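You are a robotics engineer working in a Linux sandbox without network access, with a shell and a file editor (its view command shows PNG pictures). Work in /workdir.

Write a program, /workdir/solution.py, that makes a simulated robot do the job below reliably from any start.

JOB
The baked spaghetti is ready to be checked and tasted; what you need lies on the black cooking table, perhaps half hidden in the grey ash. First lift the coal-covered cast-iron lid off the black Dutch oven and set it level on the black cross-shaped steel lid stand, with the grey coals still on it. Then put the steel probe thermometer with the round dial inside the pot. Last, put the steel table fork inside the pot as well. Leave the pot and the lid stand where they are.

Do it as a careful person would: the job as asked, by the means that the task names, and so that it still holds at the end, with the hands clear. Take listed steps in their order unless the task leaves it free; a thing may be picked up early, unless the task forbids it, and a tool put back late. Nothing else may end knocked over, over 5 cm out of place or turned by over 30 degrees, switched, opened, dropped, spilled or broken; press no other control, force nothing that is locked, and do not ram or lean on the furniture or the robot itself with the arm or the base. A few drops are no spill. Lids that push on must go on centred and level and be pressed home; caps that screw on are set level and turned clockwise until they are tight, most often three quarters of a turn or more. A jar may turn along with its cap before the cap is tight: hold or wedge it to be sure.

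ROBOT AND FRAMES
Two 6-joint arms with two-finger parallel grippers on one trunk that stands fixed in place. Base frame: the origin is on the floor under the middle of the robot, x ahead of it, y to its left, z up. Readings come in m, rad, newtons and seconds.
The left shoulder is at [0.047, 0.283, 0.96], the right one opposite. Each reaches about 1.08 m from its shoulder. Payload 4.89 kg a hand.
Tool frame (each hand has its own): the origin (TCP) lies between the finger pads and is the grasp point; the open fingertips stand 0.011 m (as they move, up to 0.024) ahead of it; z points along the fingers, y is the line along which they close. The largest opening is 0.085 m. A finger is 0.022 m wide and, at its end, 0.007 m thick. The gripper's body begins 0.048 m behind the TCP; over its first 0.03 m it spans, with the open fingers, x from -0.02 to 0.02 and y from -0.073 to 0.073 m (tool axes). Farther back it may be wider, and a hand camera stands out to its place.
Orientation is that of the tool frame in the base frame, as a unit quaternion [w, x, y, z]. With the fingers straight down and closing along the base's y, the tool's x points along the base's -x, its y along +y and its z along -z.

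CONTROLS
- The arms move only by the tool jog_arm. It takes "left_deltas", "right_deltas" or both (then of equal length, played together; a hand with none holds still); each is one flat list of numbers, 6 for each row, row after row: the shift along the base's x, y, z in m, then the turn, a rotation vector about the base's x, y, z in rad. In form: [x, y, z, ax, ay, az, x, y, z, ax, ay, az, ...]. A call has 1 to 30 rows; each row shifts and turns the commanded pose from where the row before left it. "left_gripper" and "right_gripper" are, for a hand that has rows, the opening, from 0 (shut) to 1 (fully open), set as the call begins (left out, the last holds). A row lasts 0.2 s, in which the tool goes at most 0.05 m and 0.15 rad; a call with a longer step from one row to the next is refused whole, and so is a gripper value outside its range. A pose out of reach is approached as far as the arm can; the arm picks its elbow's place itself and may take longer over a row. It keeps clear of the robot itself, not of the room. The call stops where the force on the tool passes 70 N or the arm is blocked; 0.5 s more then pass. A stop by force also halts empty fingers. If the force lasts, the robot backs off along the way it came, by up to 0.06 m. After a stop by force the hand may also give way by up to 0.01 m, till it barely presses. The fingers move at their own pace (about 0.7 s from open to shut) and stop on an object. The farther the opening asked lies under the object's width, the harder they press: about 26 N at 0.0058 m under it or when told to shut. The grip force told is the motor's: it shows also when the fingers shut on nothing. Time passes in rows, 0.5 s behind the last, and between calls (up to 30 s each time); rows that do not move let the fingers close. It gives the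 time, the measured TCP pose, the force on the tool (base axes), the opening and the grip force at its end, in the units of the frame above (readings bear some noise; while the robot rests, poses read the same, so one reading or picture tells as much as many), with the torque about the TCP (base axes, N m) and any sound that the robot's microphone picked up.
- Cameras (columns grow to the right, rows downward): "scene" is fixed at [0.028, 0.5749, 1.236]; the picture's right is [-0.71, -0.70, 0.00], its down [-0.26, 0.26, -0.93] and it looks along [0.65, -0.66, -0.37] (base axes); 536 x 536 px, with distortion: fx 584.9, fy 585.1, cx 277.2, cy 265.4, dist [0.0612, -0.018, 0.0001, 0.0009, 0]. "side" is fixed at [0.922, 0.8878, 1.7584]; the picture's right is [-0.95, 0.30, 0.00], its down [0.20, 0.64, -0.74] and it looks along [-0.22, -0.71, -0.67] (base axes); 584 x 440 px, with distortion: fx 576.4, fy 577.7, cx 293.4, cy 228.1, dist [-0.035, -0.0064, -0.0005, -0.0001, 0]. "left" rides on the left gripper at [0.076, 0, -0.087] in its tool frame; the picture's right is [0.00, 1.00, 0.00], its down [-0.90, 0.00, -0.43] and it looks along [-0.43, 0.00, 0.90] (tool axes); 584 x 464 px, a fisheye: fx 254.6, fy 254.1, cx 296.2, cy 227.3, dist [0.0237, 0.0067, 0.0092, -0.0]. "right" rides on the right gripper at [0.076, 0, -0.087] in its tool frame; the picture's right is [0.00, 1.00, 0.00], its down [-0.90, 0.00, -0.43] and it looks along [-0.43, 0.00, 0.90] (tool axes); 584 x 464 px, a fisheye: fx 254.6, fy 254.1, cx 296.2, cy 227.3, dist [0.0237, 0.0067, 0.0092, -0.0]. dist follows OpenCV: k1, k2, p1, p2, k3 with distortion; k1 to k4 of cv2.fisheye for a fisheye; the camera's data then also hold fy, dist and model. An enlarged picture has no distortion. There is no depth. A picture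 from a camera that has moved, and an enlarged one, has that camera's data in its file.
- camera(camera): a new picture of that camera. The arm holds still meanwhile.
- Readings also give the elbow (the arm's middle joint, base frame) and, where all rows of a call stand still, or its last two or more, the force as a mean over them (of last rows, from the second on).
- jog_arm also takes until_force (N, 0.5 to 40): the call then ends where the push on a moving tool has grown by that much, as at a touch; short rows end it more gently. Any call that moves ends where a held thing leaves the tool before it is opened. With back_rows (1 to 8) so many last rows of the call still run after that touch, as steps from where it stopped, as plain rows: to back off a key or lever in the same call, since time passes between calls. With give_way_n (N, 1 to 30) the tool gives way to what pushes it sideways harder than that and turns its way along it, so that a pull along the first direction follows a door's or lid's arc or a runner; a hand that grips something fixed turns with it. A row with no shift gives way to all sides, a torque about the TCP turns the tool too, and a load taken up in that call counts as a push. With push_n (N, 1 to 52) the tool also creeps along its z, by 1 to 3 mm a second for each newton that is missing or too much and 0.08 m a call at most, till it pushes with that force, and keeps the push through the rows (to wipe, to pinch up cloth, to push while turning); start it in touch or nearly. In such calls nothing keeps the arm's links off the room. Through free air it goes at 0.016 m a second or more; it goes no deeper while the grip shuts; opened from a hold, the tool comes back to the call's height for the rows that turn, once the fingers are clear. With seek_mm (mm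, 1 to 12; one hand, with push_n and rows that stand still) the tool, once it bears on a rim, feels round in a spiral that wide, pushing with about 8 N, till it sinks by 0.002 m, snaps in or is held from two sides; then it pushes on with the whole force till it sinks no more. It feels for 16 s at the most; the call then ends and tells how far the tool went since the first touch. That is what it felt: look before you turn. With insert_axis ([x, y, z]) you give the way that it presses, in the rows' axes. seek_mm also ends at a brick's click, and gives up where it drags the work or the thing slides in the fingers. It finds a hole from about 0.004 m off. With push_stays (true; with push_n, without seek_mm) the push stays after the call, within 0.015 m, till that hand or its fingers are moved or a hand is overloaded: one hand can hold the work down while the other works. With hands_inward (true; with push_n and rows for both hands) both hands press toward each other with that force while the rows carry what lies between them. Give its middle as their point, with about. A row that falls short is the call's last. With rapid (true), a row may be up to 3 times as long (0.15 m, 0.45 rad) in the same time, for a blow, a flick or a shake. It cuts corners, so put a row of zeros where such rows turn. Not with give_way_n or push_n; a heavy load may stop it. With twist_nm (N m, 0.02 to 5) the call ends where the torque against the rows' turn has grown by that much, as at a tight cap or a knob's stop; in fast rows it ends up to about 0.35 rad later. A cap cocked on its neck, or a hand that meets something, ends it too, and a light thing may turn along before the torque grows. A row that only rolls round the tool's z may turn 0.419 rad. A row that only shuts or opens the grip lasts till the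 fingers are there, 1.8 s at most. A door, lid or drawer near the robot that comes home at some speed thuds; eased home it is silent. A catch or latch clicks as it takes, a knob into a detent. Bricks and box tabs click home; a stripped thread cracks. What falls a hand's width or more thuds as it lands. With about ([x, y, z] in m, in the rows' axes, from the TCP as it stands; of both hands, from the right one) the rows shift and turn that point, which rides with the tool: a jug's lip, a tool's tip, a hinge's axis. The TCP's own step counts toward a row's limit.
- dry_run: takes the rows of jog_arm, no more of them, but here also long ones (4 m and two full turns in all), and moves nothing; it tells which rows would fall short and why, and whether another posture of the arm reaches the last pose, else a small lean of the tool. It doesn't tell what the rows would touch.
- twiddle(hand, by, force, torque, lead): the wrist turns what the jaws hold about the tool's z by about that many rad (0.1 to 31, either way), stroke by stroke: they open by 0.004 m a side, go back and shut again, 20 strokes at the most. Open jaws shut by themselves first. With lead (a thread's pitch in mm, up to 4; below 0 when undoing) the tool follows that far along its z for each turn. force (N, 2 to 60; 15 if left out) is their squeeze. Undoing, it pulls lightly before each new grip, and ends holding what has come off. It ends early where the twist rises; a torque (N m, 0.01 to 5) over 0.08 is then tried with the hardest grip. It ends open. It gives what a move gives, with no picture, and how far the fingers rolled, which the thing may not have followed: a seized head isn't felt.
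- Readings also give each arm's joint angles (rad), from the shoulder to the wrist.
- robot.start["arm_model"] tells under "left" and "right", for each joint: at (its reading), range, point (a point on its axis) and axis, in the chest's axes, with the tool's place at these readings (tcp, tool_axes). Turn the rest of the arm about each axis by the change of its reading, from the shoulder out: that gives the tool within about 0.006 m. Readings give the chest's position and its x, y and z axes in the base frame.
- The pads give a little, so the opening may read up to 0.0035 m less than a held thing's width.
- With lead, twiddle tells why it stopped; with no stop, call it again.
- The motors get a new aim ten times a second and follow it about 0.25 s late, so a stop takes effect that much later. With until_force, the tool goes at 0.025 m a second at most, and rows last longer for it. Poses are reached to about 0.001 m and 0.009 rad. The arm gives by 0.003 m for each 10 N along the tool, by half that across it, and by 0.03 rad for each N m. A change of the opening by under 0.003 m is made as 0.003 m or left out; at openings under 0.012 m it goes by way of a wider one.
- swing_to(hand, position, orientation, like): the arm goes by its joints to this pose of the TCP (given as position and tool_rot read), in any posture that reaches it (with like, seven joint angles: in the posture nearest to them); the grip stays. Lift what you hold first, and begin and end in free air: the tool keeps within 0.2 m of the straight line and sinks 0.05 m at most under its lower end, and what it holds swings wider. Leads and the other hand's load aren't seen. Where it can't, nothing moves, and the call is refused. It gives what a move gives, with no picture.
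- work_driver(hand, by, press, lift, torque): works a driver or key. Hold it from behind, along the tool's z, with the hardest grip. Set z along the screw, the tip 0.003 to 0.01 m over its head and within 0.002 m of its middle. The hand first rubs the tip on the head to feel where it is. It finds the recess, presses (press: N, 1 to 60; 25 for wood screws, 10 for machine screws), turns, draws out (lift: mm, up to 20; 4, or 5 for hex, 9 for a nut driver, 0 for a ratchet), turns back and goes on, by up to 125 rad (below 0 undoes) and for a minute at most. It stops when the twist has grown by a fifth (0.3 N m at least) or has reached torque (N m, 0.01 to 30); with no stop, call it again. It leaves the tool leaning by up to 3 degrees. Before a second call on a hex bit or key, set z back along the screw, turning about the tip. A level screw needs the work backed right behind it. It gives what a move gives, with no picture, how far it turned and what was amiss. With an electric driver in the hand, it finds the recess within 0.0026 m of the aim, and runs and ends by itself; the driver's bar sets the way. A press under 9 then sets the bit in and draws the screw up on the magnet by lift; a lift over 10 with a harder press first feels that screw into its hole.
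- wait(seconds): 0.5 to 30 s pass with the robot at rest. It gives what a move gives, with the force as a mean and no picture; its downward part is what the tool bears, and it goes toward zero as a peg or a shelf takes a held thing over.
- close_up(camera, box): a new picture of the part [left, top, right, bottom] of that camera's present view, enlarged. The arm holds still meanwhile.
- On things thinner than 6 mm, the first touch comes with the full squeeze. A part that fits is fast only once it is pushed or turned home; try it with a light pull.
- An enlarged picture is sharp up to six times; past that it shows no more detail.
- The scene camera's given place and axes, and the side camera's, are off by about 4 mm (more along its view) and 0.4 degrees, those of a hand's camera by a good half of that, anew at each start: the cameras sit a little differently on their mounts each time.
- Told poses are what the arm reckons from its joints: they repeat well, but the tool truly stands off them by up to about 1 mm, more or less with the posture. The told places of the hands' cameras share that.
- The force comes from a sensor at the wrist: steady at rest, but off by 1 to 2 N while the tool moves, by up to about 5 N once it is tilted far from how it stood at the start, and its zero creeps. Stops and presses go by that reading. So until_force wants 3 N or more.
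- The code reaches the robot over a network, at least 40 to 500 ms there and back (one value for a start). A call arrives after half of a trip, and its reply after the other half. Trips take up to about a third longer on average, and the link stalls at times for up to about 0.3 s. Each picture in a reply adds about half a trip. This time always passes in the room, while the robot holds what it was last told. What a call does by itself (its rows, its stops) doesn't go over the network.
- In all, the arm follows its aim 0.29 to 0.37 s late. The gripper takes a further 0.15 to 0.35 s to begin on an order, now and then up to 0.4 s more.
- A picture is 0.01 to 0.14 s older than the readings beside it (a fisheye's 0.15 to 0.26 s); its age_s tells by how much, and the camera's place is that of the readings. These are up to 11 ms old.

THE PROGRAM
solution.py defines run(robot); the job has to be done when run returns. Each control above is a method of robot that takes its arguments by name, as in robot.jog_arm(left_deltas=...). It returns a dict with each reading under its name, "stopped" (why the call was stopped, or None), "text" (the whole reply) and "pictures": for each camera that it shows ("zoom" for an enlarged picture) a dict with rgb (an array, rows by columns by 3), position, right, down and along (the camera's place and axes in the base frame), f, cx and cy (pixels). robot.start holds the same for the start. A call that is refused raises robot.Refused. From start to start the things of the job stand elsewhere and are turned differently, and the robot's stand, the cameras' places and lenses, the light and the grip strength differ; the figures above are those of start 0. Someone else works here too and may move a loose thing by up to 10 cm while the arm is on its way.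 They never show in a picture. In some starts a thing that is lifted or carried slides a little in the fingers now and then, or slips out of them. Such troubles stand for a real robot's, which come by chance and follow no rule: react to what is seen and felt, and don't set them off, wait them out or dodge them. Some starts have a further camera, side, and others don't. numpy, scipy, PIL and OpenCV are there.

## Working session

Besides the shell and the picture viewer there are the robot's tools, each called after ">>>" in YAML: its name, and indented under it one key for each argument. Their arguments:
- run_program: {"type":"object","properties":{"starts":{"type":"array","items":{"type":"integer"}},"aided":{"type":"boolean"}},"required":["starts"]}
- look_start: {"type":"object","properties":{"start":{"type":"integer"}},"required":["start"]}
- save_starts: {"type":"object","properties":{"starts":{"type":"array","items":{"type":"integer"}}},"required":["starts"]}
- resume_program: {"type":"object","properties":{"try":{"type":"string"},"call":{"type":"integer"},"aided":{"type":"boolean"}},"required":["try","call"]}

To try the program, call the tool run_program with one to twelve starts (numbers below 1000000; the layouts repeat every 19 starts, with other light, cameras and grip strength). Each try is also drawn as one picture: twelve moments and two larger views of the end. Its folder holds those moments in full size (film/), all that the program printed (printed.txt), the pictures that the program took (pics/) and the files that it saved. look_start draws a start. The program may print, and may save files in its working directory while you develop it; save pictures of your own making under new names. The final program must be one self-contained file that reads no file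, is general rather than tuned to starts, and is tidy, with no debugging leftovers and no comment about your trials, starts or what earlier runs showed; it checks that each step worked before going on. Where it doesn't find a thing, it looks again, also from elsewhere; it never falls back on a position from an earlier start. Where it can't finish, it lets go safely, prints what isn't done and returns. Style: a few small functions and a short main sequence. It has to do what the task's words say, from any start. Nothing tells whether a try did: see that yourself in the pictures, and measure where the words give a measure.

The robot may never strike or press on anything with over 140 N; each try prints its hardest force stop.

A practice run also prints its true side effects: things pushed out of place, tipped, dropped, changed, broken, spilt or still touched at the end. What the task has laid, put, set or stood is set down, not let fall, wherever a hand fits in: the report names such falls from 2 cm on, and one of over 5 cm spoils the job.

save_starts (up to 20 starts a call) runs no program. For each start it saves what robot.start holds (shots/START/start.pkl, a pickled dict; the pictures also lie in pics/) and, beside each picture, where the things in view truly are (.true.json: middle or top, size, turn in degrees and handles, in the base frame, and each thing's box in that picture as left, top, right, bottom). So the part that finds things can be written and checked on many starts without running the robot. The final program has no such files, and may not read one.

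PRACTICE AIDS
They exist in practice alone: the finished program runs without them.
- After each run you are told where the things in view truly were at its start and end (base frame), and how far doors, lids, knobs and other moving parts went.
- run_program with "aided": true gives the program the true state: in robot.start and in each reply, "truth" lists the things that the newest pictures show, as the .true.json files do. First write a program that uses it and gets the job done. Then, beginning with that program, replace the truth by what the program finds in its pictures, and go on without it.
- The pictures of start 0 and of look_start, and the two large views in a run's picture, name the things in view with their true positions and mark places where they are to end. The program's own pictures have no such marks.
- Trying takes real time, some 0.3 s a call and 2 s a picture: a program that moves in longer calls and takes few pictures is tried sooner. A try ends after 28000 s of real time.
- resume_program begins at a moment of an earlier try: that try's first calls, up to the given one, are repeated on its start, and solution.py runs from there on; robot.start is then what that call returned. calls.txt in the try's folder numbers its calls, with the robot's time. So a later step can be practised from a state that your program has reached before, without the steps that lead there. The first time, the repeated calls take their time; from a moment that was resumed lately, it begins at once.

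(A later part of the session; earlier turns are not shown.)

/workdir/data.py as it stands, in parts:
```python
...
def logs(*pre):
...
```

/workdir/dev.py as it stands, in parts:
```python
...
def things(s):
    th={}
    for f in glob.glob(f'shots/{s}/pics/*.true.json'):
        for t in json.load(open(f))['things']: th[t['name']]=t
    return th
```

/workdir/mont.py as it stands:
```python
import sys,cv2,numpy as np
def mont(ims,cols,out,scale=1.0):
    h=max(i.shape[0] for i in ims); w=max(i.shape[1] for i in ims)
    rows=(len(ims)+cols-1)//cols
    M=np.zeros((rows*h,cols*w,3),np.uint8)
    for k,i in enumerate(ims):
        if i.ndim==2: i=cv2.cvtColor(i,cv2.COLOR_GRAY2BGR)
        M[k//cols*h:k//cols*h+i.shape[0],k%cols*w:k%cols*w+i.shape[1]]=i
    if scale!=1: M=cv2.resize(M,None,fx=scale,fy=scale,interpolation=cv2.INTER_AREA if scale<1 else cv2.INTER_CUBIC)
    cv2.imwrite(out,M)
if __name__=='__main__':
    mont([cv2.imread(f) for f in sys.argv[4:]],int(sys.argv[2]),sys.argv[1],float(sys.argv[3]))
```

```bash
cd /workdir && for f in src/d_aid.py src/e_job.py dev.py see.py data.py t2.py; do echo "#### $f"; cat $f; done
```

```text
#### src/d_aid.py
import pickle, io
np.set_printoptions(precision=3, suppress=True, linewidth=200)
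LOG = []
TRACE = open('trace.txt', 'w')
def trace(what, arm, goal, reply):
    print('%5.1f' % reply['time_s'], what, arm.side[0], arm.pose[:3, 3], 'e', ((arm.pose - goal)[:3, 3] * 1000).round(0), 'f', arm.force.round(1), 'g', arm.gap, (reply['stopped'] or '')[20:110], file=TRACE, flush=True)
def keep(tag, reply, name):
    c = dict(reply['pictures'][name]); c['rgb'] = cv2.imencode('.png', c['rgb'])[1]
    LOG.append((tag, c, reply.get('truth')))
def truth(name):
    for tag, c, T in LOG[::-1]:
        for t in T or []:
            if t['name'] == name: return t
def project(view, points):
    d = points - view['position']
    x, y, z = d @ view['right'], d @ view['down'], d @ view['along']
    if view.get('model') == 'fisheye':
        off = np.hypot(x, y) + 1e-9
        angle = np.arctan2(off, z)
        scale = angle * np.polyval([*view['dist'][::-1], 1], angle ** 2) / off
    else:
        scale = 1 / np.maximum(z, 1e-6)
    return view['f'] * x * scale + view['cx'], view.get('fy', view['f']) * y * scale + view['cy']
def close_up(arm, target, radius, tag):
    reply = arm.robot.camera(camera=arm.side); keep(tag + '_wide', reply, arm.side)
    view = reply['pictures'][arm.side]
    u, v = project(view, target)
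    half = view['f'] * np.arctan(radius / np.linalg.norm(target - view['position']))
    h, w = view['rgb'].shape[:2]
    box = [int(max(0, u - half)), int(max(0, v - half)), int(min(w, u + half)), int(min(h, v + half))]
    reply = arm.robot.close_up(camera=arm.side, box=box); keep(tag, reply, 'zoom')
    return reply['pictures']['zoom']
def view_pose(target, heading, tilt, distance):
    pose = tool_pose(target, heading, tilt - 8 * DEG)
    return shifted(pose, -distance * (np.sin(tilt) * level(heading) - np.cos(tilt) * UP) - pose[:3, :3] @ CAMERA)
def look(arms, target, radius, tag, distance, tilt, spread, arm=None):
    arm = arm or min(arms, key=lambda a: np.linalg.norm(target - a.base))
    for other in arms:
        if other is not arm: other.park()
    for turn in spread:
        arm.swing(view_pose(target, bearing(target - arm.base) + turn, tilt, distance))
        close_up(arm, target, radius, tag)
def survey(arms):
    for arm in arms:
        target = np.array([0.75, np.copysign(0.23, arm.base[1]), 0.75])
        arm.swing(view_pose(target, 0.0, 20 * DEG, 0.6))
        close_up(arm, target, 0.38, 'survey')
def find_lid(arms):
    look(arms, np.array(truth('dutch oven lid')['handles'][0]) - 0.02 * UP, 0.17, 'lid', 0.35, 28 * DEG, (-50 * DEG, 50 * DEG))
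    t = truth('dutch oven lid')
    return np.array(t['handles'][0]), t['yaw'] * DEG
def find_stand(arms, table):
    look(arms, np.array(truth('lid stand top')['top']), 0.17, 'stand', 0.38, 28 * DEG, (-50 * DEG, 50 * DEG))
    return np.array([*truth('lid stand top')['top'][:2], table])
def told(thing, table):
    t = truth(thing.name); h = t['yaw'] * DEG
    back = 0.063 if thing is THERMOMETER else 0.0975 - thing.behind
    return np.array([*t['centre'][:2], table + thing.height]) - back * level(h), h
def find_thing(arms, thing, table):
    look(arms, np.array(truth(thing.name)['centre']), 0.15, thing.name, 0.36, 20 * DEG, (-60 * DEG, 60 * DEG))
    return told(thing, table)
def check_thing(arm, thing, table, place, heading):
    close_up(arm, place + 0.04 * level(heading), 0.11, 'near ' + thing.name)
    return told(thing, table)
def check_lid(arm, bar, yaw):
    close_up(arm, bar, 0.08, 'near lid')
    t = truth('dutch oven lid')
    return np.array(t['handles'][0]), t['yaw'] * DEG


#### src/e_job.py
# ---------------------------------------------------------------- the lid

def hook_pose(bar, heading, roll, tilt, depth=HOOK_DEPTH, drop=0.0):
    """The open hand with its lower finger that deep under the bar and that far below it."""
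    pose = tool_pose(bar, heading, tilt, roll)
    over = np.cos(tilt) * level(heading) + np.sin(tilt) * UP
    return shifted(pose, (HOOK_SIDE - drop) * over + (depth - 0.011) * pose[:3, 2])


def hook_way(bar, heading, roll, tilt):
    """From beside the handle to the finger lying deep under it; steep at first, to pass the coals."""
    stages = [(48 * DEG, -0.008, 0.004), (53 * DEG, 0.028, 0.004), (tilt, HOOK_DEPTH + 0.001, 0.0035)]
    return [hook_pose(bar, heading, roll, *stage) for stage in stages]


def carry_way(bar, heading, roll, tilt, goal, turn):
    """From the pot to just over the goal, keeping clear of the pot's lugs on the way down."""
    away = (goal - bar) * [1, 1, 0]
    beside = goal + away * max(0, (LID_RADIUS + POT_OUTSIDE + 0.012) / np.linalg.norm(away) - 1)
    lifted = bar + 0.062 * UP
    across = np.array([beside[0], beside[1], lifted[2]])
    places = [lifted, (lifted + across) / 2, across, beside + 0.025 * UP, goal + 0.025 * UP]
    return [hook_pose(place, heading + share * turn, roll, tilt) for place, share in zip(places, (0, 0.5, 1, 1, 1))]


def lid_margin(arm, way, roll, rings):
    poses = through(*way)
    bars = poses[:, :3, 3] + poses[:, :3, :3] @ [0, -np.sign(roll) * HOOK_SIDE, 0.011 - HOOK_DEPTH]
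    return arm.margin(poses, rings + [post(bars - 0.02 * UP, LID_RADIUS), post(bars - 0.008 * UP, 0.15)])


def plan_lid(arms, bar, yaw, goal, rings):
    """Choose the arm, the side of the handle, the hand's roll and tilt, and the lid's turn on the way."""
    best, choice = -0.01, None
    rings = rings + [post(bar - 0.04 * UP, POT_OUTSIDE - 0.005)]
    quarters = (-np.pi / 2, np.pi / 2)
    for arm, side, roll, tilt in product(arms, quarters, quarters, np.array([66, 63, 60]) * DEG):
        way_in = hook_way(bar, yaw + side, roll, tilt)
        at_pot = min(0.03, lid_margin(arm, [shifted(way_in[0], 0.13 * UP)] + way_in, roll, rings))
        for turn in sorted(np.arange(-140, 141, 5) * DEG, key=abs):
            cost = 0.005 * abs(turn) + 0.06 * (66 * DEG - tilt)
            if at_pot - cost <= best:
                break
            way = way_in[-1:] + carry_way(bar, yaw + side, roll, tilt, goal, turn) + hook_way(goal, yaw + side + turn, roll, tilt)[::-1]
            worth = min(at_pot, lid_margin(arm, way, roll, rings)) - cost
            if worth > best:
                best, choice = worth, (arm, side, roll, tilt, turn)
    if choice is None:
        raise Unfinished('neither arm can carry the lid to the stand')
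    print('lid plan %.3f' % best, choice[0].side, np.degrees(choice[1:]), 'H %.0f' % (wrap(yaw + choice[1]) / DEG))
    return choice


def move_lid(arms, bar, yaw, stand, rings):
    goal = stand + [-0.012, 0, BAR_ON_STAND]
    arm, side, roll, tilt, turn = plan_lid(arms, bar, yaw, goal, rings)
    for other in arms:
        if other is not arm:
            other.park()
    entry = hook_way(bar, yaw + side, roll, tilt)[0]
    arm.swing(shifted(entry, 0.13 * UP))
    arm.go(shifted(entry, -0.04 * entry[:3, 2] + 0.01 * UP), grip=1.0)
    bar, yaw = check_lid(arm, bar, yaw)
    arm.go(*hook_way(bar, yaw + side, roll, tilt), speed=0.025, until_force=20)
    empty = arm.force[2]
    way = carry_way(bar, yaw + side, roll, tilt, goal, turn)
    arm.go(way[0], speed=0.03)
    for pose in way[1:]:
        arm.go(pose, speed=0.08)
    for sink in np.arange(-0.005, 0.016, 0.0025):
        arm.go(hook_pose(goal - sink * UP, yaw + side + turn, roll, tilt), speed=0.015)
        if empty - arm.force[2] < 5:
            break
    arm.go(*hook_way(goal - sink * UP, yaw + side + turn, roll, tilt)[::-1], speed=0.025, until_force=10)
    arm.go(shifted(arm.aim, -0.02 * arm.aim[:3, 2]), until_force=10)
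    arm.go(shifted(arm.aim, -0.02 * arm.aim[:3, 2] + 0.22 * UP))
    return goal


# ---------------------------------------------------------------- thermometer and fork

class Thing:
    """A long thing, gripped across its length. Its place is the grip point."""

    def __init__(self, name, height, behind, ahead, width, opening, reach_down):
        self.name, self.height, self.behind, self.ahead = name, height, behind, ahead
        self.width, self.opening, self.reach_down = width, opening, reach_down

    def line(self, place, heading):
        return place + np.outer(np.linspace(-self.behind, self.ahead, 9), level(heading))

    def rings(self, place, heading):
        return [post(place + self.height * UP, self.width / 2)] + [post(point, 0.012) for point in self.line(place, heading)]


THERMOMETER = Thing('probe thermometer', 0.026, 0.006, 0.13, 0.06, 0.085, 0.0)
FORK = Thing('fork', 0.006, 0.03, 0.165, 0.011, 0.04, 0.017)
HAND_SHAPE = np.array([[0, 0.052, -0.07], [0, -0.052, -0.07], [0, 0.05, -0.04], [0, -0.05, -0.04], [-0.045, 0, -0.085], CAMERA])


def hand_margin(arm, poses, rings):
    points = poses[:, None, :3, 3] + HAND_SHAPE @ poses[:, :3, :3].transpose(0, 2, 1)
    return min(arm.margin(poses, rings), clearance(points, 0.025, rings))


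def slide_out(thing, place, heading, lid):
    """The level shift that brings all of the thing out from under the lid."""
    away = level(bearing(place - lid))
    for length in np.arange(0, 0.25, 0.01):
        if np.linalg.norm((thing.line(place, heading) + length * away - lid)[:, :2], axis=1).min() > LID_RADIUS + 0.015:
            break
    return length * away


def plan_thing(arms, thing, place, heading, pot, lid, rings, laid):
    """Choose the arm, the grip, and where and how turned the thing is to lie in the pot."""
    best, choice = -np.inf, None
    out = slide_out(thing, place, heading, lid)
    high = (pot[2] + POT_RIM + 0.05 - place[2] + thing.height) * UP
    for arm, lean, roll in product(arms, np.array([0, 12, -12, 24, -24]) * DEG, (0, np.pi)):
        grasp = tool_pose(place + thing.reach_down * UP, heading, lean, roll)
        way = [shifted(grasp, 0.1 * UP), grasp, shifted(grasp, out), shifted(grasp, out + high)]
        at_table = min(0.025, hand_margin(arm, through(*way), rings)) - 0.02 * abs(lean)
        for turn, towards in product(np.arange(-150, 151, 15) * DEG, np.arange(0, 360, 45) * DEG):
            if at_table - 0.003 * abs(turn) <= best:
                continue
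            end = pot + 0.045 * level(towards) + (thing.behind - thing.ahead) / 2 * level(heading + turn) + (FOOD_LEVEL + thing.height) * UP
            down = tool_pose(end + thing.reach_down * UP, heading + turn, lean, roll)
            over = shifted(down, (way[-1][2, 3] - down[2, 3]) * UP)
            room = clearance(thing.line(end, heading + turn), 0.015, rings + laid)
            worth = min(at_table, room, hand_margin(arm, through(way[-1], over, down), rings + laid)) - 0.003 * abs(turn)
            if worth > best:
                best, choice = worth, (arm, lean, roll, over, (end, heading + turn))
    print('plan', thing.name, best, choice[0].side, np.degrees(choice[1:3]), choice[4][0] - pot, np.degrees(choice[4][1]))
    return choice


def put_in_pot(arms, thing, pot, lid, rings, laid):
    table = pot[2]
    place, heading = find_thing(arms, thing, table)
    arm, lean, roll, over, end = plan_thing(arms, thing, place, heading, pot, lid, rings, laid)
    for other in arms:
        if other is not arm:
            other.park()
    grasp = tool_pose(place + thing.reach_down * UP, heading, lean, roll)
    arm.swing(shifted(grasp, 0.24 * UP))
    arm.go(shifted(grasp, 0.08 * UP), speed=0.15, grip=thing.opening / 0.085)
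    place, heading = check_thing(arm, thing, table, place, heading)
    grasp = tool_pose(place + thing.reach_down * UP, heading, lean, roll)
    arm.go(shifted(grasp, 0.03 * UP))
    if not arm.move(shifted(grasp, -0.006 * UP if thing is FORK else 0 * UP), speed=0.012, until_force=5):
        arm.move(shifted(arm.aim, 0.0025 * UP))
    arm.grip(0.0)
    out = shifted(arm.aim, slide_out(thing, place, heading, lid) + 0.005 * UP)
    arm.go(shifted(arm.aim, 0.005 * UP), out, shifted(out, (over[2, 3] - out[2, 3]) * UP), speed=0.08)
    arm.go(over)
    close_up(arm, pot + FOOD_LEVEL * UP, 0.17, 'over pot')
    arm.move(shifted(over, -0.16 * UP), speed=0.02, until_force=3)
    arm.grip(min(thing.opening, thing.width + 0.02))
    arm.move(shifted(over, 0.1 * UP))
    look(arms, pot + FOOD_LEVEL * UP, 0.17, 'in pot', 0.35, 20 * DEG, (0,), arm)
    return thing.rings(*end)


def run(robot):
    arms = [Arm(robot, 'left'), Arm(robot, 'right')]
    try:
        for k in ('left', 'right'): keep('start', robot.start, k)
        survey(arms)
        bar, yaw = find_lid(arms)
        pot = bar - BAR_ON_POT * UP
        stand = find_stand(arms, pot[2])
        rings = [post(pot, np.inf)]
        lid = move_lid(arms, bar, yaw, stand, rings + THERMOMETER.rings(*told(THERMOMETER, pot[2])) + FORK.rings(*told(FORK, pot[2])))
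        rings += [post(lid - 0.008 * UP, LID_RADIUS), (pot + POT_RIM * UP, POT_INSIDE, POT_OUTSIDE)]
        laid = []
        for thing in (THERMOMETER, FORK):
            laid += put_in_pot(arms, thing, pot, lid, rings, laid)
        for arm in arms:
            arm.park()
    finally:
        pickle.dump(LOG, open('log.pkl', 'wb'))
#### dev.py
import pickle,numpy as np,cv2,json,glob
from ortho import load
class Fake:
    class Refused(Exception): pass
    def __init__(s,n): s.start=load(n)
def things(s):
    th={}
    for f in glob.glob(f'shots/{s}/pics/*.true.json'):
        for t in json.load(open(f))['things']: th[t['name']]=t
    return th
#### see.py
import os; os.environ['OMP_NUM_THREADS']=os.environ['OPENBLAS_NUM_THREADS']='1'
exec(open('/workdir/src/a_head.py').read()+open('/workdir/src/b_geom.py').read()+open('/workdir/src/b2_see.py').read())
from data import logs
import time
np.set_printoptions(precision=3, suppress=True, linewidth=200)
def told(T,name):
    if name=='lid': t=T['dutch oven lid']; return np.array(t['handles'][0]),t['yaw']*DEG
    if name=='stand': t=T['lid stand top']; return np.array([*t['top'][:2],0.7]),(t['yaw']+45)*DEG
    if name=='thermometer': t=T['probe thermometer']; h=t['yaw']*DEG; return np.array([*t['centre'][:2],0.7]),h
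    if name=='fork': t=T['fork']; h=t['yaw']*DEG; return np.array([*t['centre'][:2],0.7]),h
import base
def pinhole(c,f=500,size=(640,300),cx=320,cy=-10):
    u,v=np.meshgrid(np.arange(size[0]),np.arange(size[1]))
    P=c['position']+((u-cx)/f)[...,None]*c['right']+((v-cy)/f)[...,None]*c['down']+c['along']
    uv=base.project(c,P.reshape(-1,3)).astype(np.float32).reshape(size[1],size[0],2)
    return dict(position=c['position'],right=c['right'],down=c['down'],along=c['along'],f=f,cx=cx,cy=cy,rgb=cv2.remap(np.ascontiguousarray(c['rgb']),uv[...,0],uv[...,1],cv2.INTER_CUBIC))
def tool_axes(c):
    z=0.9020*c['along']-0.4317*c['down']; y=c['right']; return np.stack([np.cross(y,z),y,z],1)
def in_tool(c):
    A=tool_axes(c); d=dict(c); d['position']=CAMERA
    for k in('right','down','along'): d[k]=c[k]@A
    return d
def calib(c):
    if 'model' in c: c=pinhole(c)
    return fit([View(in_tool(c))],fingers_outline,[0,0,0],(0.008,0.008,0.008),0,0,0.001,0.00025,1)[0]
def calibrated(L,bias=np.zeros(3),name=None):
    """adds 'shift' to every zoom picture"""
    import json,glob
    D=dict(zip(('left','right'),[calib(c)[1] for tag,c,T in L if tag=='start']))
    F=[(f.split('_')[-1][:-5],np.array(json.load(open(f))['position'])) for f in glob.glob(f'/workdir/runs/{name}/pics/*_left.json')+glob.glob(f'/workdir/runs/{name}/pics/*_right.json')]
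    for tag,c,T in L:
        c['side']=c.get('side') or min(F,key=lambda f:np.linalg.norm(f[1]-c['position']))[0]
        c['d']=D[c['side']]; c['shift']=-tool_axes(c)@(c['d']-bias)
    return L
def overlay(c,outline,p,h,gap=0.0015,shift=0,scale=2):
    v=View(c,shift); spin=Rotation.from_euler('z',h).as_matrix()
    im=cv2.resize(np.ascontiguousarray(c['rgb'][...,::-1]),None,fx=scale,fy=scale,interpolation=cv2.INTER_CUBIC)
    P=np.hstack(outline((v.place-p)@spin,gap))@spin.T+p
    for Q,col in zip(P,((0,255,0),(0,0,255))):
        q=(Q-v.place)@v.matrix.T; q=(q[:,:2]/q[:,2:]+0.5)*scale-0.5
        for x in q: cv2.circle(im,tuple(x.round().astype(int)),2,col,-1)
    return im
cv2.setNumThreads(1)
def parts_at(v,o,p,h,gap=0.0015):
    b=v.sampler(p,gap/2); spin=Rotation.from_euler('z',h).as_matrix()
    return np.array([np.nanmean(np.tanh(SHARP*(b(p[None],P[0]@spin.T)-b(p[None],P[1]@spin.T)))) for P in o((v.place-p)@spin,gap)])
def crop(c,o,p,h,size=0.26,gap=0.0015,px=440):
    v=View(c,c['shift']); mid=p; q=(mid-v.place)@v.matrix.T; u,w=q[:2]/q[2]
    half=size/2*c['f']/q[2]; sc=px/2/half
    M=np.array([[sc,0,px/2-u*sc],[0,sc,px/2-w*sc]]); im=cv2.warpAffine(np.ascontiguousarray(c['rgb'][...,::-1]),M,(px,px),flags=cv2.INTER_CUBIC)
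    spin=Rotation.from_euler('z',h).as_matrix(); P=np.hstack(o((v.place-p)@spin,gap))@spin.T+p
    for Q,col in zip(P,((0,200,0),(0,0,255))):
        q=(Q-v.place)@v.matrix.T; q=q[:,:2]/q[:,2:]@M[:,:2]+M[:,2]
        for x in q: cv2.circle(im,tuple(x.round().astype(int)),1,col,-1)
    return im
#### data.py
import pickle,glob,numpy as np,cv2
def logs(*pre):
    for d in sorted(sum([glob.glob(f'/workdir/runs/{a}') for a in pre],[])):
        try: L=pickle.load(open(d+'/log.pkl','rb'))
        except Exception: continue
        out=[]; T={}
        for tag,c,tr in L:
            c=dict(c); c['rgb']=cv2.imdecode(c['rgb'],1)
            for k in('position','right','down','along'): c[k]=np.array(c[k])
            T=dict(T); T.update({t['name']:t for t in tr or []})
            out.append((tag,c,T))
        yield d.split('/')[-1],out
#### t2.py
from dev import *
from solution import *
import time
for s in range(19):
    r=Fake(s); T=things(s); arms=[Arm(r,'left'),Arm(r,'right')]
    bar=np.array(T['dutch oven lid']['handles'][0]); yaw=T['dutch oven lid']['yaw']*DEG
    goal=np.array(T['lid stand top']['top'])+[-0.012,0,0.054]
    dial=np.array(T['probe thermometer']['handles'][0]); fk=np.array(T['fork']['centre'])-[0.0675,0,0.004]
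    pot=bar*[1,1,0]+0.7*UP
    rings=[post(pot,np.inf)]
    t=time.time(); print(s,end=' ')
    plan_lid(arms,bar,yaw,goal,rings+THERMOMETER.rings(dial,-np.pi/2)+FORK.rings(fk,0.))
    rings += [post(goal - 0.008 * UP, LID_RADIUS), (pot + POT_RIM * UP, POT_INSIDE, POT_OUTSIDE)]
    print('    ',end=''); c=plan_thing(arms,THERMOMETER,dial,-np.pi/2,pot,goal,rings,[])
    print('    ',end=''); plan_thing(arms,FORK,fk,0.,pot,goal,rings,THERMOMETER.rings(*c[4]))
print(time.time()-t)
```

View /workdir/start0/pics/000_side.png

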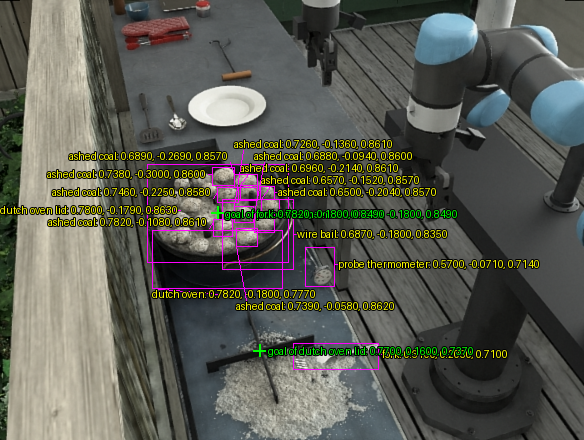

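```bash
cd /workdir && ls runs | tail -30; ls runs/021_start1 runs/021_start1/pics | head -70; cat runs/021_start1/trace.txt | head -70; cat t3.py t5.py t7.py t8.py
```

```text
008_start26
009_start19
010_start19
010_start26
011_start7
012_start0
013_start0
013_start13
014_start0
015_start10
016_start10
017_start6
018_start9
019_start0
020_start1
020_start2
020_start3
020_start4
020_start5
020_start6
021_start1
021_start10
021_start11
021_start3
021_start4
021_start5
021_start7
021_start8
022_start4
023_start4
runs/021_start1:
calls.txt
film
film.png
log.pkl
pics
printed.txt
solution.py
trace.txt

runs/021_start1/pics:
000_left.json
000_left.png
000_right.json
000_right.png
000_scene.json
000_scene.png
000_side.json
000_side.png
002_left.json
002_left.png
003_zoom.json
003_zoom.png
005_right.json
005_right.png
006_zoom.json
006_zoom.png
010_right.json
010_right.png
011_zoom.json
011_zoom.png
014_right.json
014_right.png
015_zoom.json
015_zoom.png
019_left.json
019_left.png
020_zoom.json
020_zoom.png
023_left.json
023_left.png
024_zoom.json
024_zoom.png
028_left.json
028_left.png
029_zoom.json
029_zoom.png
054_left.json
054_left.png
055_zoom.json
055_zoom.png
058_left.json
058_left.png
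059_zoom.json
059_zoom.png
063_left.json
063_left.png
064_zoom.json
064_zoom.png
072_left.json
072_left.png
074_zoom.json
074_zoom.png
082_left.json
082_left.png
083_zoom.json
083_zoom.png
085_left.json
085_left.png
086_zoom.json
  1.3 swing l [0.637 0.23  1.245] e [ 0. -1.  1.] f [-0.1 -0.3  0.1] g 0.0851 
  4.1 swing r [ 0.637 -0.23   1.244] e [ 0. -0. -1.] f [-0.9  0.6  0.1] g 0.0851 
  7.3 swing l [0.42 0.5  1.22] e [-0. -0.  0.] f [ 0.8 -0.3  0.2] g 0.0851 
  9.2 swing r [ 0.596 -0.202  1.12 ] e [-0. -0.  0.] f [-1.   0.4  1.6] g 0.0851 
 14.1 swing r [ 0.624 -0.294  1.12 ] e [-0. -0. -1.] f [0.7 2.2 0. ] g 0.0851 
 17.6 swing r [ 0.42 -0.5   1.22] e [-0.  0.  0.] f [ 0.2  0.5 -0.3] g 0.0851 
 19.8 swing l [0.686 0.329 1.017] e [ 0.  0. -0.] f [ 0.2 -0.3 -0.1] g 0.0851 
 24.6 swing l [0.658 0.214 1.017] e [-0. -0. -0.] f [0.4 0.8 1. ] g 0.0851 
 28.2 swing l [ 0.649 -0.243  1.054] e [-0.  0.  0.] f [ 0.8 -0.8 -0.6] g 0.0851 
 31.2 move l [ 0.648 -0.214  0.96 ] e [ 0. -0.  0.] f [ 0.8 -1.3 -0.2] g 0.0851 
 39.4 move l [ 0.651 -0.27   0.903] e [ 0. -0.  0.] f [ 0.9 -1.2 -0.6] g 0.0851 
 44.4 move l [ 0.651 -0.279  0.904] e [-1.  0.  0.] f [ 0.8 -1.1 -0.2] g 0.0851 
 49.5 move l [ 0.651 -0.281  0.96 ] e [-0. -1. -9.] f [  0.8  -0.9 -36.2] g 0.0855 
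 56.0 move l [ 0.681 -0.033  0.961] e [-0. -1. -8.] f [  1.   -1.5 -36.1] g 0.0855 
 62.6 move l [0.71  0.214 0.961] e [-0. -2. -8.] f [  0.9  -1.4 -36.2] g 0.0855 
 66.9 move l [0.71  0.214 0.823] e [-0. -2. -7.] f [  1.2  -1.1 -35.6] g 0.0855 
 68.5 move l [0.71  0.214 0.823] e [-0. -2. -7.] f [  1.1  -0.9 -35.3] g 0.0855 
 72.2 move l [0.71  0.214 0.807] e [ 0. -2. -3.] f [  2.6  -5.8 -19.4] g 0.0851 
 74.0 move l [0.711 0.214 0.807] e [ 0. -2. -1.] f [  0.9  -6.4 -13.9] g 0.0851 
 75.9 move l [0.711 0.214 0.806] e [ 1. -2.  1.] f [ 0.5 -6.5 -9.1] g 0.0851 
 77.7 move l [0.71  0.216 0.803] e [-0. -0.  1.] f [ 0.7 -0.9 -0.4] g 0.0851 
 84.8 move l [0.709 0.241 0.81 ] e [ 0. -0.  1.] f [ 1.  -1.  -0.9] g 0.0851 
 87.2 move l [0.708 0.253 0.82 ] e [-1.  0.  1.] f [ 1.3 -1.6 -1.1] g 0.0851 
 89.4 move l [0.707 0.268 0.833] e [-1.  0.  1.] f [ 0.8 -1.8 -0.8] g 0.0851 
 94.7 move l [0.706 0.283 1.066] e [-1.  0.  0.] f [ 0.5 -1.1 -0.6] g 0.0851 
 97.2 swing l [0.525 0.059 0.983] e [-0. -0. -0.] f [ 0.5 -0.3  0.2] g 0.0851 
102.1 swing l [0.491 0.019 0.983] e [ 0. -0.  0.] f [0.5 0.2 0.6] g 0.0851 
106.9 swing l [0.52  0.092 0.966] e [-0. -0.  0.] f [-0.3 -0.1 -0.2] g 0.0851 
110.1 move l [0.52  0.092 0.806] e [ 0. -0. -0.] f [0.2 0.  0.2] g 0.0851 
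113.6 move l [0.52  0.092 0.756] e [0. 0. 0.] f [0.  0.2 0.2] g 0.0851 
119.0 move l [0.52  0.092 0.727] e [ 0. -0.  1.] f [0.  0.2 0.2] g 0.0851 
122.3 grip l [0.52  0.092 0.727] e [ 0. -0.  1.] f [ 0.2 -0.1  0.3] g 0.0597 
128.0 move l [0.52  0.092 0.918] e [-0.  1.  1.] f [ 0.5 -0.4 -0.7] g 0.0597 
134.4 move l [ 0.617 -0.206  0.917] e [-0. -0.  0.] f [ 0.1  0.3 -0.3] g 0.0597 
142.8 move l [ 0.617 -0.206  0.843] e [-0. -0.  0.] f [ 0.9  0.3 -0.2] g 0.0597 
145.3 move l [ 0.617 -0.206  0.822] e [ 0. -0. 64.] f [ 0.9 -0.3  1.3] g 0.0597 ft hand): the force on the tool changed by as much as was asked; the commanded pose now li
148.4 grip l [ 0.617 -0.206  0.822] e [0. 0. 0.] f [ 0.3 -0.5 -0.1] g 0.0805 
153.1 move l [ 0.617 -0.206  1.017] e [ 0. -0. -0.] f [ 0.2  0.2 -0.3] g 0.0805 
155.2 swing l [ 0.631 -0.216  1.06 ] e [-0. -0.  0.] f [ 0.6 -0.2 -0.3] g 0.0805 
159.3 swing l [0.552 0.335 0.98 ] e [-0.  1.  1.] f [ 1.  -0.4 -0.5] g 0.0805 
164.5 swing l [0.54  0.283 0.979] e [ 0.  1. -0.] f [ 0.2 -0.1  0.5] g 0.0805 
169.8 swing l [0.42 0.5  1.22] e [0. 0. 0.] f [0.4 0.1 0.2] g 0.0805 
172.8 swing r [0.493 0.306 0.963] e [-1.  1. -0.] f [-0.5  0.5  1.2] g 0.0851 
176.1 move r [0.494 0.305 0.803] e [ 0.  0. -0.] f [-0.7  0.8  1.9] g 0.0399 
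179.6 move r [0.494 0.305 0.753] e [0. 0. 0.] f [-0.7  0.4  1.8] g 0.0399 
184.9 move r [0.493 0.305 0.721] e [-0.  0.  4.] f [-0.3  0.1  2. ] g 0.0399 ight hand): the force on the tool changed by as much as was asked; the commanded pose now 
186.6 move r [0.494 0.305 0.723] e [ 0. -0. -1.] f [-0.7 -0.1  0.4] g 0.0399 
189.8 grip r [0.493 0.305 0.723] e [ 0. -0. -1.] f [-0.9 -0.1  0.6] g 0.0112 
196.8 move r [0.366 0.331 0.903] e [-0. -1.  0.] f [-0.8  0.3  0.1] g 0.0112 
198.9 move r [0.366 0.332 0.915] e [-0. -0.  1.] f [-1.1  0.7 -0.4] g 0.0112 
205.9 move r [ 0.543 -0.013  0.914] e [-0. -1.  0.] f [ 0.1  1.  -0.2] g 0.0112 
212.7 move r [ 0.693 -0.304  0.914] e [-1. -0.  0.] f [ 0.6  0.5 -0.9] g 0.0112 
220.9 move r [ 0.694 -0.304  0.84 ] e [-0. -0.  0.] f [1.1 0.6 0.1] g 0.0112 
223.6 move r [ 0.694 -0.304  0.817] e [-0. -1. 62.] f [0.4 0.9 0.9] g 0.0112 ght hand): the force on the tool changed by as much as was asked; the commanded pose now l
226.6 grip r [ 0.694 -0.304  0.817] e [-0.  0.  1.] f [0.  1.  0.8] g 0.0307 
231.2 move r [ 0.693 -0.304  1.014] e [-1. -0. -0.] f [ 0.8  0.6 -1.1] g 0.0314 
234.1 swing r [ 0.623 -0.244  1.059] e [-0.  0. -0.] f [-0.2  0.4  0.4] g 0.0314 
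237.5 swing r [ 0.42  -0.499  1.22 ] e [-0.  1.  0.] f [ 0.7  0.  -0.3] g 0.0314 
from see import *
import see,sys
for n,L in list(logs('019*','020_start2','020_start6','021_*'))[int(sys.argv[1])::2]:
    L=calibrated(L,np.zeros(3),n); t=time.time()
    S=[(c,T) for tag,c,T in L if tag=='survey']; T=S[-1][1]; views=[View(c,c['shift']) for c,_ in S]
    print(n[4:].ljust(8),end='')
    for v in views: v.hide(told(T,'lid')[0]-0.02*UP,0.19,0.15)
    for name,o,z,sw,step in(('stand',stand_outline,.7,np.pi/4,0.004),('thermometer',thermometer_outline,.7,np.pi,0.004),('fork',fork_outline,.7,np.pi,0.004)):
        p,h=told(T,name)
        F=sorted(sum([fit([v],o,[0.75,v.place[1],z],(0.4,0.35,0),0,sw,step,tries=30) for v in views],[]),key=lambda f:-f[0])
        good=[f for f in F if np.linalg.norm(f[1]-p)<0.015]; bad=[f for f in F if np.linalg.norm(f[1]-p)>0.03]
        print('|',name[:4],'%.2f'%good[0][0] if good else 'MISS','%.2f'%bad[0][0]+str((bad[0][1]-told(T,'stand')[0])[:2].round(2)) if bad else '-',end=' ')
    print('%.0fs'%(time.time()-t))
from see import *
import see,sys; see.SHARP=float(sys.argv[1])
import sys
rows=[]
for n,L in logs('019*','020_start2','020_start6','021_*'):
    L=calibrated(L,np.zeros(3),n)
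    C=[(c,T) for tag,c,T in L if tag=='lid']; N=[(c,T) for tag,c,T in L if tag=='near lid']
    p,h=told(C[-1][1],'lid'); r=[]
    for k in (0,1):
        views=[View(c,k*c['shift']) for c,_ in C]
        f=fit(views,handle_outline,p+[0.004,-0.003,0.003],(0.012,0.012,0.012),0,np.pi,0.003,0.0005,3)[0]
        g=fit([View(c,k*c['shift']) for c,_ in C+N],handle_outline,f[1],(0.006,0.006,0.006),f[2],0.1,0.001,0.0005,1)[0]
        r+=[f[0],*(f[1]-p)*1000,wrap(f[2]-h)/DEG,g[0],*(g[1]-p)*1000]
    print(n[4:].ljust(8),np.round(r,1),'%.2f %.2f'%(f[0],g[0])); rows.append(r)
print('mean    ',np.mean(rows,0).round(1)); print('std     ',np.std(rows,0).round(1))
from see import *
import warnings; warnings.simplefilter('ignore')
from mont import mont
ims=[]
for name,o,tags in(('stand',stand_outline,('survey','stand')),):
  R={}
  for n,L in logs('019*','020_start2','020_start6','021_*'):
    L=calibrated(L,np.zeros(3),n)
    for tag,c,T in L:
        if tag in tags and not(tag=='survey' and c['side']=='right'):
            p,h=told(T,name); v=View(c,c['shift']); v.hide(told(T,'lid')[0]-0.02*UP,0.172,0.03)
            f=fit([v],o,p,(0.006,0.006,0),h,0.04,0.002)[0]
            R.setdefault(tag,[]).append([f[0],*(f[1]-p)[:2]*1000,(f[2]-h)/DEG,*parts_at(v,o,f[1],f[2])])
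            if n in('021_start1','021_start8'): ims.append(crop(c,o,f[1],f[2],0.32,px=560))
  for tag,r in R.items(): print(name,tag,'\n  mean',np.nanmean(r,0).round(2),'\n  std ',np.nanstd(r,0).round(2),'\n  min ',np.nanmin(r,0).round(2))
mont(ims,3,'v/a.png')
from see import *
for n,L in logs('019*','020_start2','020_start6','021_*'):
    L=calibrated(L,np.zeros(3),n); print(n[4:].ljust(8),end='')
    for tags in('stand','lid','probe thermometer'):
        C=[(c,T) for tag,c,T in L if tag==tags]; views=[View(c,c['shift']) for c,_ in C]; T=C[-1][1]
        p,h=told(T,'stand'); mid=p if tags=='stand' else told(T,'lid' if tags=='lid' else 'thermometer')[0]*[1,1,0]+0.7*UP
        f=fit(views,stand_outline,mid+[.03,.02,0],(0.12,0.12,0),0,np.pi/4,tries=10)[0]
        print(tags,'%.2f'%f[0],((f[1]-p)[:2]*1000).round() if tags=='stand' else '',end=' | ')
    print()
```

```bash
cd /workdir && cat mont.py && python3 -c "
from data import logs
from mont import mont
import cv2,numpy as np
for n,L in logs('021_start1'):
    ims=[]
    for tag,c,T in L:
        if tag.endswith('_wide') or tag=='start': continue
        im=np.ascontiguousarray(c['rgb'][...,::-1]); im=cv2.resize(im,(584,int(584*im.shape[0]/im.shape[1]))) 
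        cv2.putText(im,tag,(5,25),0,0.8,(0,255,255),2); ims.append(im); print(tag,c['rgb'].shape,round(c['f']),c.get('age_s'))
    mont(ims,5,'v/a.png',0.62)
"
```

```text
import sys,cv2,numpy as np
def mont(ims,cols,out,scale=1.0):
    h=max(i.shape[0] for i in ims); w=max(i.shape[1] for i in ims)
    rows=(len(ims)+cols-1)//cols
    M=np.zeros((rows*h,cols*w,3),np.uint8)
    for k,i in enumerate(ims):
        if i.ndim==2: i=cv2.cvtColor(i,cv2.COLOR_GRAY2BGR)
        M[k//cols*h:k//cols*h+i.shape[0],k%cols*w:k%cols*w+i.shape[1]]=i
    if scale!=1: M=cv2.resize(M,None,fx=scale,fy=scale,interpolation=cv2.INTER_AREA if scale<1 else cv2.INTER_CUBIC)
    cv2.imwrite(out,M)
if __name__=='__main__':
    mont([cv2.imread(f) for f in sys.argv[4:]],int(sys.argv[2]),sys.argv[1],float(sys.argv[3]))
survey (584, 584, 3) 346 0.236
survey (584, 584, 3) 344 0.19
lid (584, 584, 3) 486 0.177
lid (584, 584, 3) 486 0.173
stand (584, 584, 3) 538 0.244
stand (584, 584, 3) 542 0.236
near lid (584, 584, 3) 550 0.25
probe thermometer (584, 584, 3) 589 0.255
probe thermometer (584, 584, 3) 594 0.241
near probe thermometer (584, 584, 3) 464 0.248
over pot (584, 584, 3) 319 0.248
in pot (584, 584, 3) 489 0.227
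fork (584, 584, 3) 594 0.253
fork (584, 584, 3) 588 0.247
near fork (584, 584, 3) 518 0.198
over pot (584, 584, 3) 336 0.19
in pot (584, 584, 3) 488 0.197
```

View /workdir/v/a.png

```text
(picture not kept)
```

```bash
cd /workdir && python3 -c "
from dev import *
np.set_printoptions(precision=3,suppress=True,linewidth=220)
print(sorted(things(0)))
for s in range(19):
    T=things(s); st=np.array(T['lid stand top']['top'])
    r=lambda n,k='centre': (np.array(T[n][k])-st)[:2] if n in T else None
    print(s,'stand',st,'%4.0f'%T['lid stand top']['yaw'],'pot',r('dutch oven'),'%4.0f'%T['dutch oven lid']['yaw'],'th',r('probe thermometer'),'%4.0f'%T['probe thermometer']['yaw'],'fork',r('fork'),'%4.0f'%T['fork']['yaw'])
T=things(8)
for n in T:
    if 'coal' not in n: print(n,{k:v for k,v in T[n].items() if k not in('name','box')})
"; cat base.py | head -60; cat moved.py; cat runs/021_start1/printed.txt | tail -30
```

```text
['ashed coal', 'dutch oven', 'dutch oven lid', 'fork', 'lid stand top', 'probe thermometer', 'wire bail']
0 stand [0.77  0.16  0.737] -135 pot [ 0.012 -0.34 ]   91 th [-0.2   -0.231]  -90 fork [-0.16   0.045]    0
1 stand [0.72  0.26  0.737] -135 pot [-0.07  -0.494] -177 th [-0.2   -0.231]  -90 fork [-0.159  0.045]    0
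2 stand [0.87  0.21  0.737] -135 pot [-0.038 -0.481]  180 th [-0.2   -0.231]  -90 fork [-0.16   0.045]    0
3 stand [0.72  0.11  0.737] -135 pot [ 0.017 -0.415]   94 th [-0.2   -0.231]  -90 fork [-0.16   0.045]    0
4 stand [0.87  0.16  0.737] -135 pot [ 0.017 -0.484]   93 th [-0.2   -0.231]  -90 fork [-0.16   0.045]    0
5 stand [0.82  0.21  0.737] -135 pot [-0.073 -0.485]    2 th [-0.2   -0.231]  -90 fork [-0.16   0.045]    0
6 stand [0.87  0.16  0.737] -135 pot [-0.049 -0.529] -180 th [-0.2   -0.231]  -90 fork [-0.16   0.045]    0
7 stand [0.82  0.16  0.737] -135 pot [-0.065 -0.516]  -92 th [-0.2   -0.231]  -90 fork [-0.16   0.045]    0
8 stand [ 0.93  -0.059  0.737]  -38 pot [-0.043 -0.382]  -10 th [-0.21  -0.112]  -90 fork [-0.17   0.164]    0
9 stand [0.92  0.06  0.737] -135 pot [ 0.013 -0.465]  -89 th [-0.2   -0.231]  -90 fork [-0.16   0.045]    0
10 stand [0.92  0.26  0.737] -135 pot [ 0.017 -0.347]  -90 th [-0.2   -0.231]  -90 fork [-0.159  0.045]    0
11 stand [0.77  0.16  0.737] -135 pot [-0.015 -0.484]   -3 th [-0.2   -0.231]  -90 fork [-0.16   0.045]    0
12 stand [0.87  0.16  0.737] -135 pot [-0.074 -0.525]   89 th [-0.2   -0.231]  -90 fork [-0.16   0.045]    0
13 stand [0.72  0.21  0.737] -135 pot [-0.063 -0.521]  -88 th [-0.2   -0.231]  -90 fork [-0.16   0.045]    0
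14 stand [0.77  0.16  0.737] -135 pot [ 0.01  -0.407]   90 th [-0.2   -0.231]  -90 fork [-0.16   0.045]    0
15 stand [0.72  0.11  0.737] -135 pot [-0.057 -0.509] -167 th [-0.2   -0.231]  -90 fork [-0.16   0.045]    0
16 stand [0.82  0.11  0.737] -135 pot [-0.026 -0.509]  175 th [-0.2   -0.231]  -90 fork [-0.16   0.045]    0
17 stand [0.72  0.21  0.737] -135 pot [-0.034 -0.533]  175 th [-0.2   -0.231]  -90 fork [-0.16   0.045]    0
18 stand [0.77  0.21  0.737] -135 pot [-0.044 -0.533]  179 th [-0.2   -0.231]  -90 fork [-0.16   0.045]    0
dutch oven lid {'centre': [0.888, -0.44, 0.863], 'size': [0.337, 0.337, 0.06], 'yaw': -10.0, 'tilt': 0, 'foot_top_z': [0.833, 0.893], 'handles': [[0.888, -0.44, 0.887]]}
lid stand top {'top': [0.93, -0.059, 0.737], 'size': [0.17, 0.17], 'yaw': -38.0}
probe thermometer {'centre': [0.72, -0.171, 0.714], 'size': [0.138, 0.06, 0.052], 'yaw': -90.0, 'tilt': 11, 'foot_top_z': [0.676, 0.753], 'handles': [[0.72, -0.108, 0.726]]}
dutch oven {'centre': [0.887, -0.441, 0.777], 'size': [0.38, 0.326, 0.153], 'yaw': -10.0, 'tilt': 0, 'foot_top_z': [0.7, 0.853], 'handles': [[1.063, -0.467, 0.835], [0.712, -0.407, 0.835]]}
fork {'centre': [0.76, 0.105, 0.71], 'size': [0.195, 0.025, 0.022], 'yaw': 0.0, 'tilt': 1, 'foot_top_z': [0.698, 0.722], 'handles': [[0.733, 0.105, 0.706]]}
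import numpy as np, cv2, pickle
from scipy.spatial.transform import Rotation as Rot
np.set_printoptions(precision=4,suppress=True,linewidth=200)
def q2R(q): return Rot.from_quat([q[1],q[2],q[3],q[0]])
def R2q(R):
    q=R.as_quat(); return [float(q[3]),float(q[0]),float(q[1]),float(q[2])]
DOWN=Rot.from_matrix([[-1,0,0],[0,1,0],[0,0,-1]])
def rz(a): return Rot.from_rotvec([0,0,a])
def ry(a): return Rot.from_rotvec([0,a,0])
def rx(a): return Rot.from_rotvec([a,0,0])
class Arm:
    def __init__(s,robot,name):
        s.r=robot; s.n=name; s.upd(robot.start); s.sync()
    def upd(s,o):
        s.o=o; s.mp=np.array(o[s.n+'_position']); s.mR=q2R(o[s.n+'_tool_rot'])
        s.f=np.array(o[s.n+'_force']); s.t=np.array(o[s.n+'_wrist_torque']); s.gap=o[s.n+'_finger_gap']; s.gf=o[s.n+'_grasp_force']
    def sync(s): s.p=s.mp.copy(); s.R=s.mR
    def go(s,p=None,R=None,grip=None,step=0.04,rstep=0.12,still=0,verbose=True,**kw):
        p=s.p if p is None else np.array(p,float); R=s.R if R is None else R
        d=p-s.p; w=(R*s.R.inv()).as_rotvec()
        n=max(1,int(np.ceil(max(np.linalg.norm(d)/step,np.linalg.norm(w)/rstep))))
        rows=[list(d/n)+list(w/n)]*n+[[0]*6]*still
        while rows:
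            a={s.n+'_deltas':[float(x) for r in rows[:30] for x in r]}; rows=rows[30:]
            if grip is not None: a[s.n+'_gripper']=grip
            o=s.r.jog_arm(**a,**kw); s.upd(o)
            if o['stopped']: break
        s.p=p; s.R=R
        if o['stopped']: s.sync()
        if verbose: print(s.mp,'e',((s.mp-p)*1000).round(1),'f',s.f,'tq',s.t,'gap',s.gap,'gf',s.gf,(o['stopped'] or '')[25:60])
        return o
def truth(o,name):
    for t in o.get('truth',[]):
        if t['name']==name: return t
def project(c,P):
    P=np.atleast_2d(P)-c['position']
    x,y,z=P@c['right'],P@c['down'],P@c['along']
    d=c.get('dist'); m=c.get('model')
    if m=='fisheye':
        r=np.hypot(x,y)+1e-12; th=np.arctan2(r,z); t2=th*th
        k=th*(1+t2*(d[0]+t2*(d[1]+t2*(d[2]+t2*d[3]))))/r; u,v=x*k,y*k
    else:
        u,v=x/z,y/z
        if m=='radial':
            r2=u*u+v*v; k=1+r2*(d[0]+r2*(d[1]+r2*d[4]))
            u,v=u*k+2*d[2]*u*v+d[3]*(r2+2*u*u),v*k+d[2]*(r2+2*v*v)+2*d[3]*u*v
    return np.stack([c['f']*u+c['cx'],c.get('fy',c['f'])*v+c['cy']],-1)
def zoom(robot,cam,c,P,half):
    u,v=project(c,P)[0]
    h,w=c['rgb'].shape[:2]
    b=[int(max(0,u-half)),int(max(0,v-half)),int(min(w,u+half)),int(min(h,v+half))]
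    o=robot.close_up(camera=cam,box=b); z=o['pictures']['zoom']
    pass
    return z
def path(s,poses,grip=None,still=0,verbose=True,**kw):
    rows=[];p,R=s.p,s.R
    for p2,R2 in poses:
        rows.append(list(p2-p)+list((R2*R.inv()).as_rotvec())); p,R=p2,R2
    rows+=[[0]*6]*still
    while rows:
import pickle,glob,sys,numpy as np
for d in sorted(sum([glob.glob(f'runs/{a}_*') for a in sys.argv[1:]],[])):
    try: L=pickle.load(open(d+'/log.pkl','rb'))
    except Exception: continue
    last={}; out=[]
    for tag,c,T in L:
        for t in T or []:
            n=t['name']
            if n in('probe thermometer','fork','dutch oven lid','dutch oven','lid stand','teaspoon','spoon'):
                p=np.array(t['centre'])
                if n in last and np.linalg.norm(p-last[n])>0.004 and p[2]<0.75+(n.startswith('dutch'))*0.2 and not (n=='dutch oven lid' and p[2]<0.8): out.append((tag,n,(p-last[n]).round(3).tolist(),t['yaw']))
                last[n]=p
    print(d,out)
print({t['name'] for tag,c,T in L for t in T or []})
lid plan 0.027 left [ 90. -90.  66.   0.] H -87
plan probe thermometer 0.023412051183921166 left [0. 0.] [-0.032  0.03   0.126] -90.0
plan fork 0.007352735324203405 right [12.  0.] [ 0.045 -0.068  0.106] 90.0
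```

```bash
cd /workdir && python3 -c "
from data import logs
from mont import mont
import cv2,numpy as np
ims=[]
for n,L in logs('021_start8','021_start10'):
    for tag,c,T in L:
        if tag not in('survey','probe thermometer','near probe thermometer'): continue
        im=np.ascontiguousarray(c['rgb'][...,::-1]); im=cv2.resize(im,(584,int(584*im.shape[0]/im.shape[1]))) 
        cv2.putText(im,n[4:]+' '+tag,(5,25),0,0.8,(0,255,255),2); ims.append(im)
mont(ims,5,'v/a.png',0.62)
"
```

```text
(no output)
```

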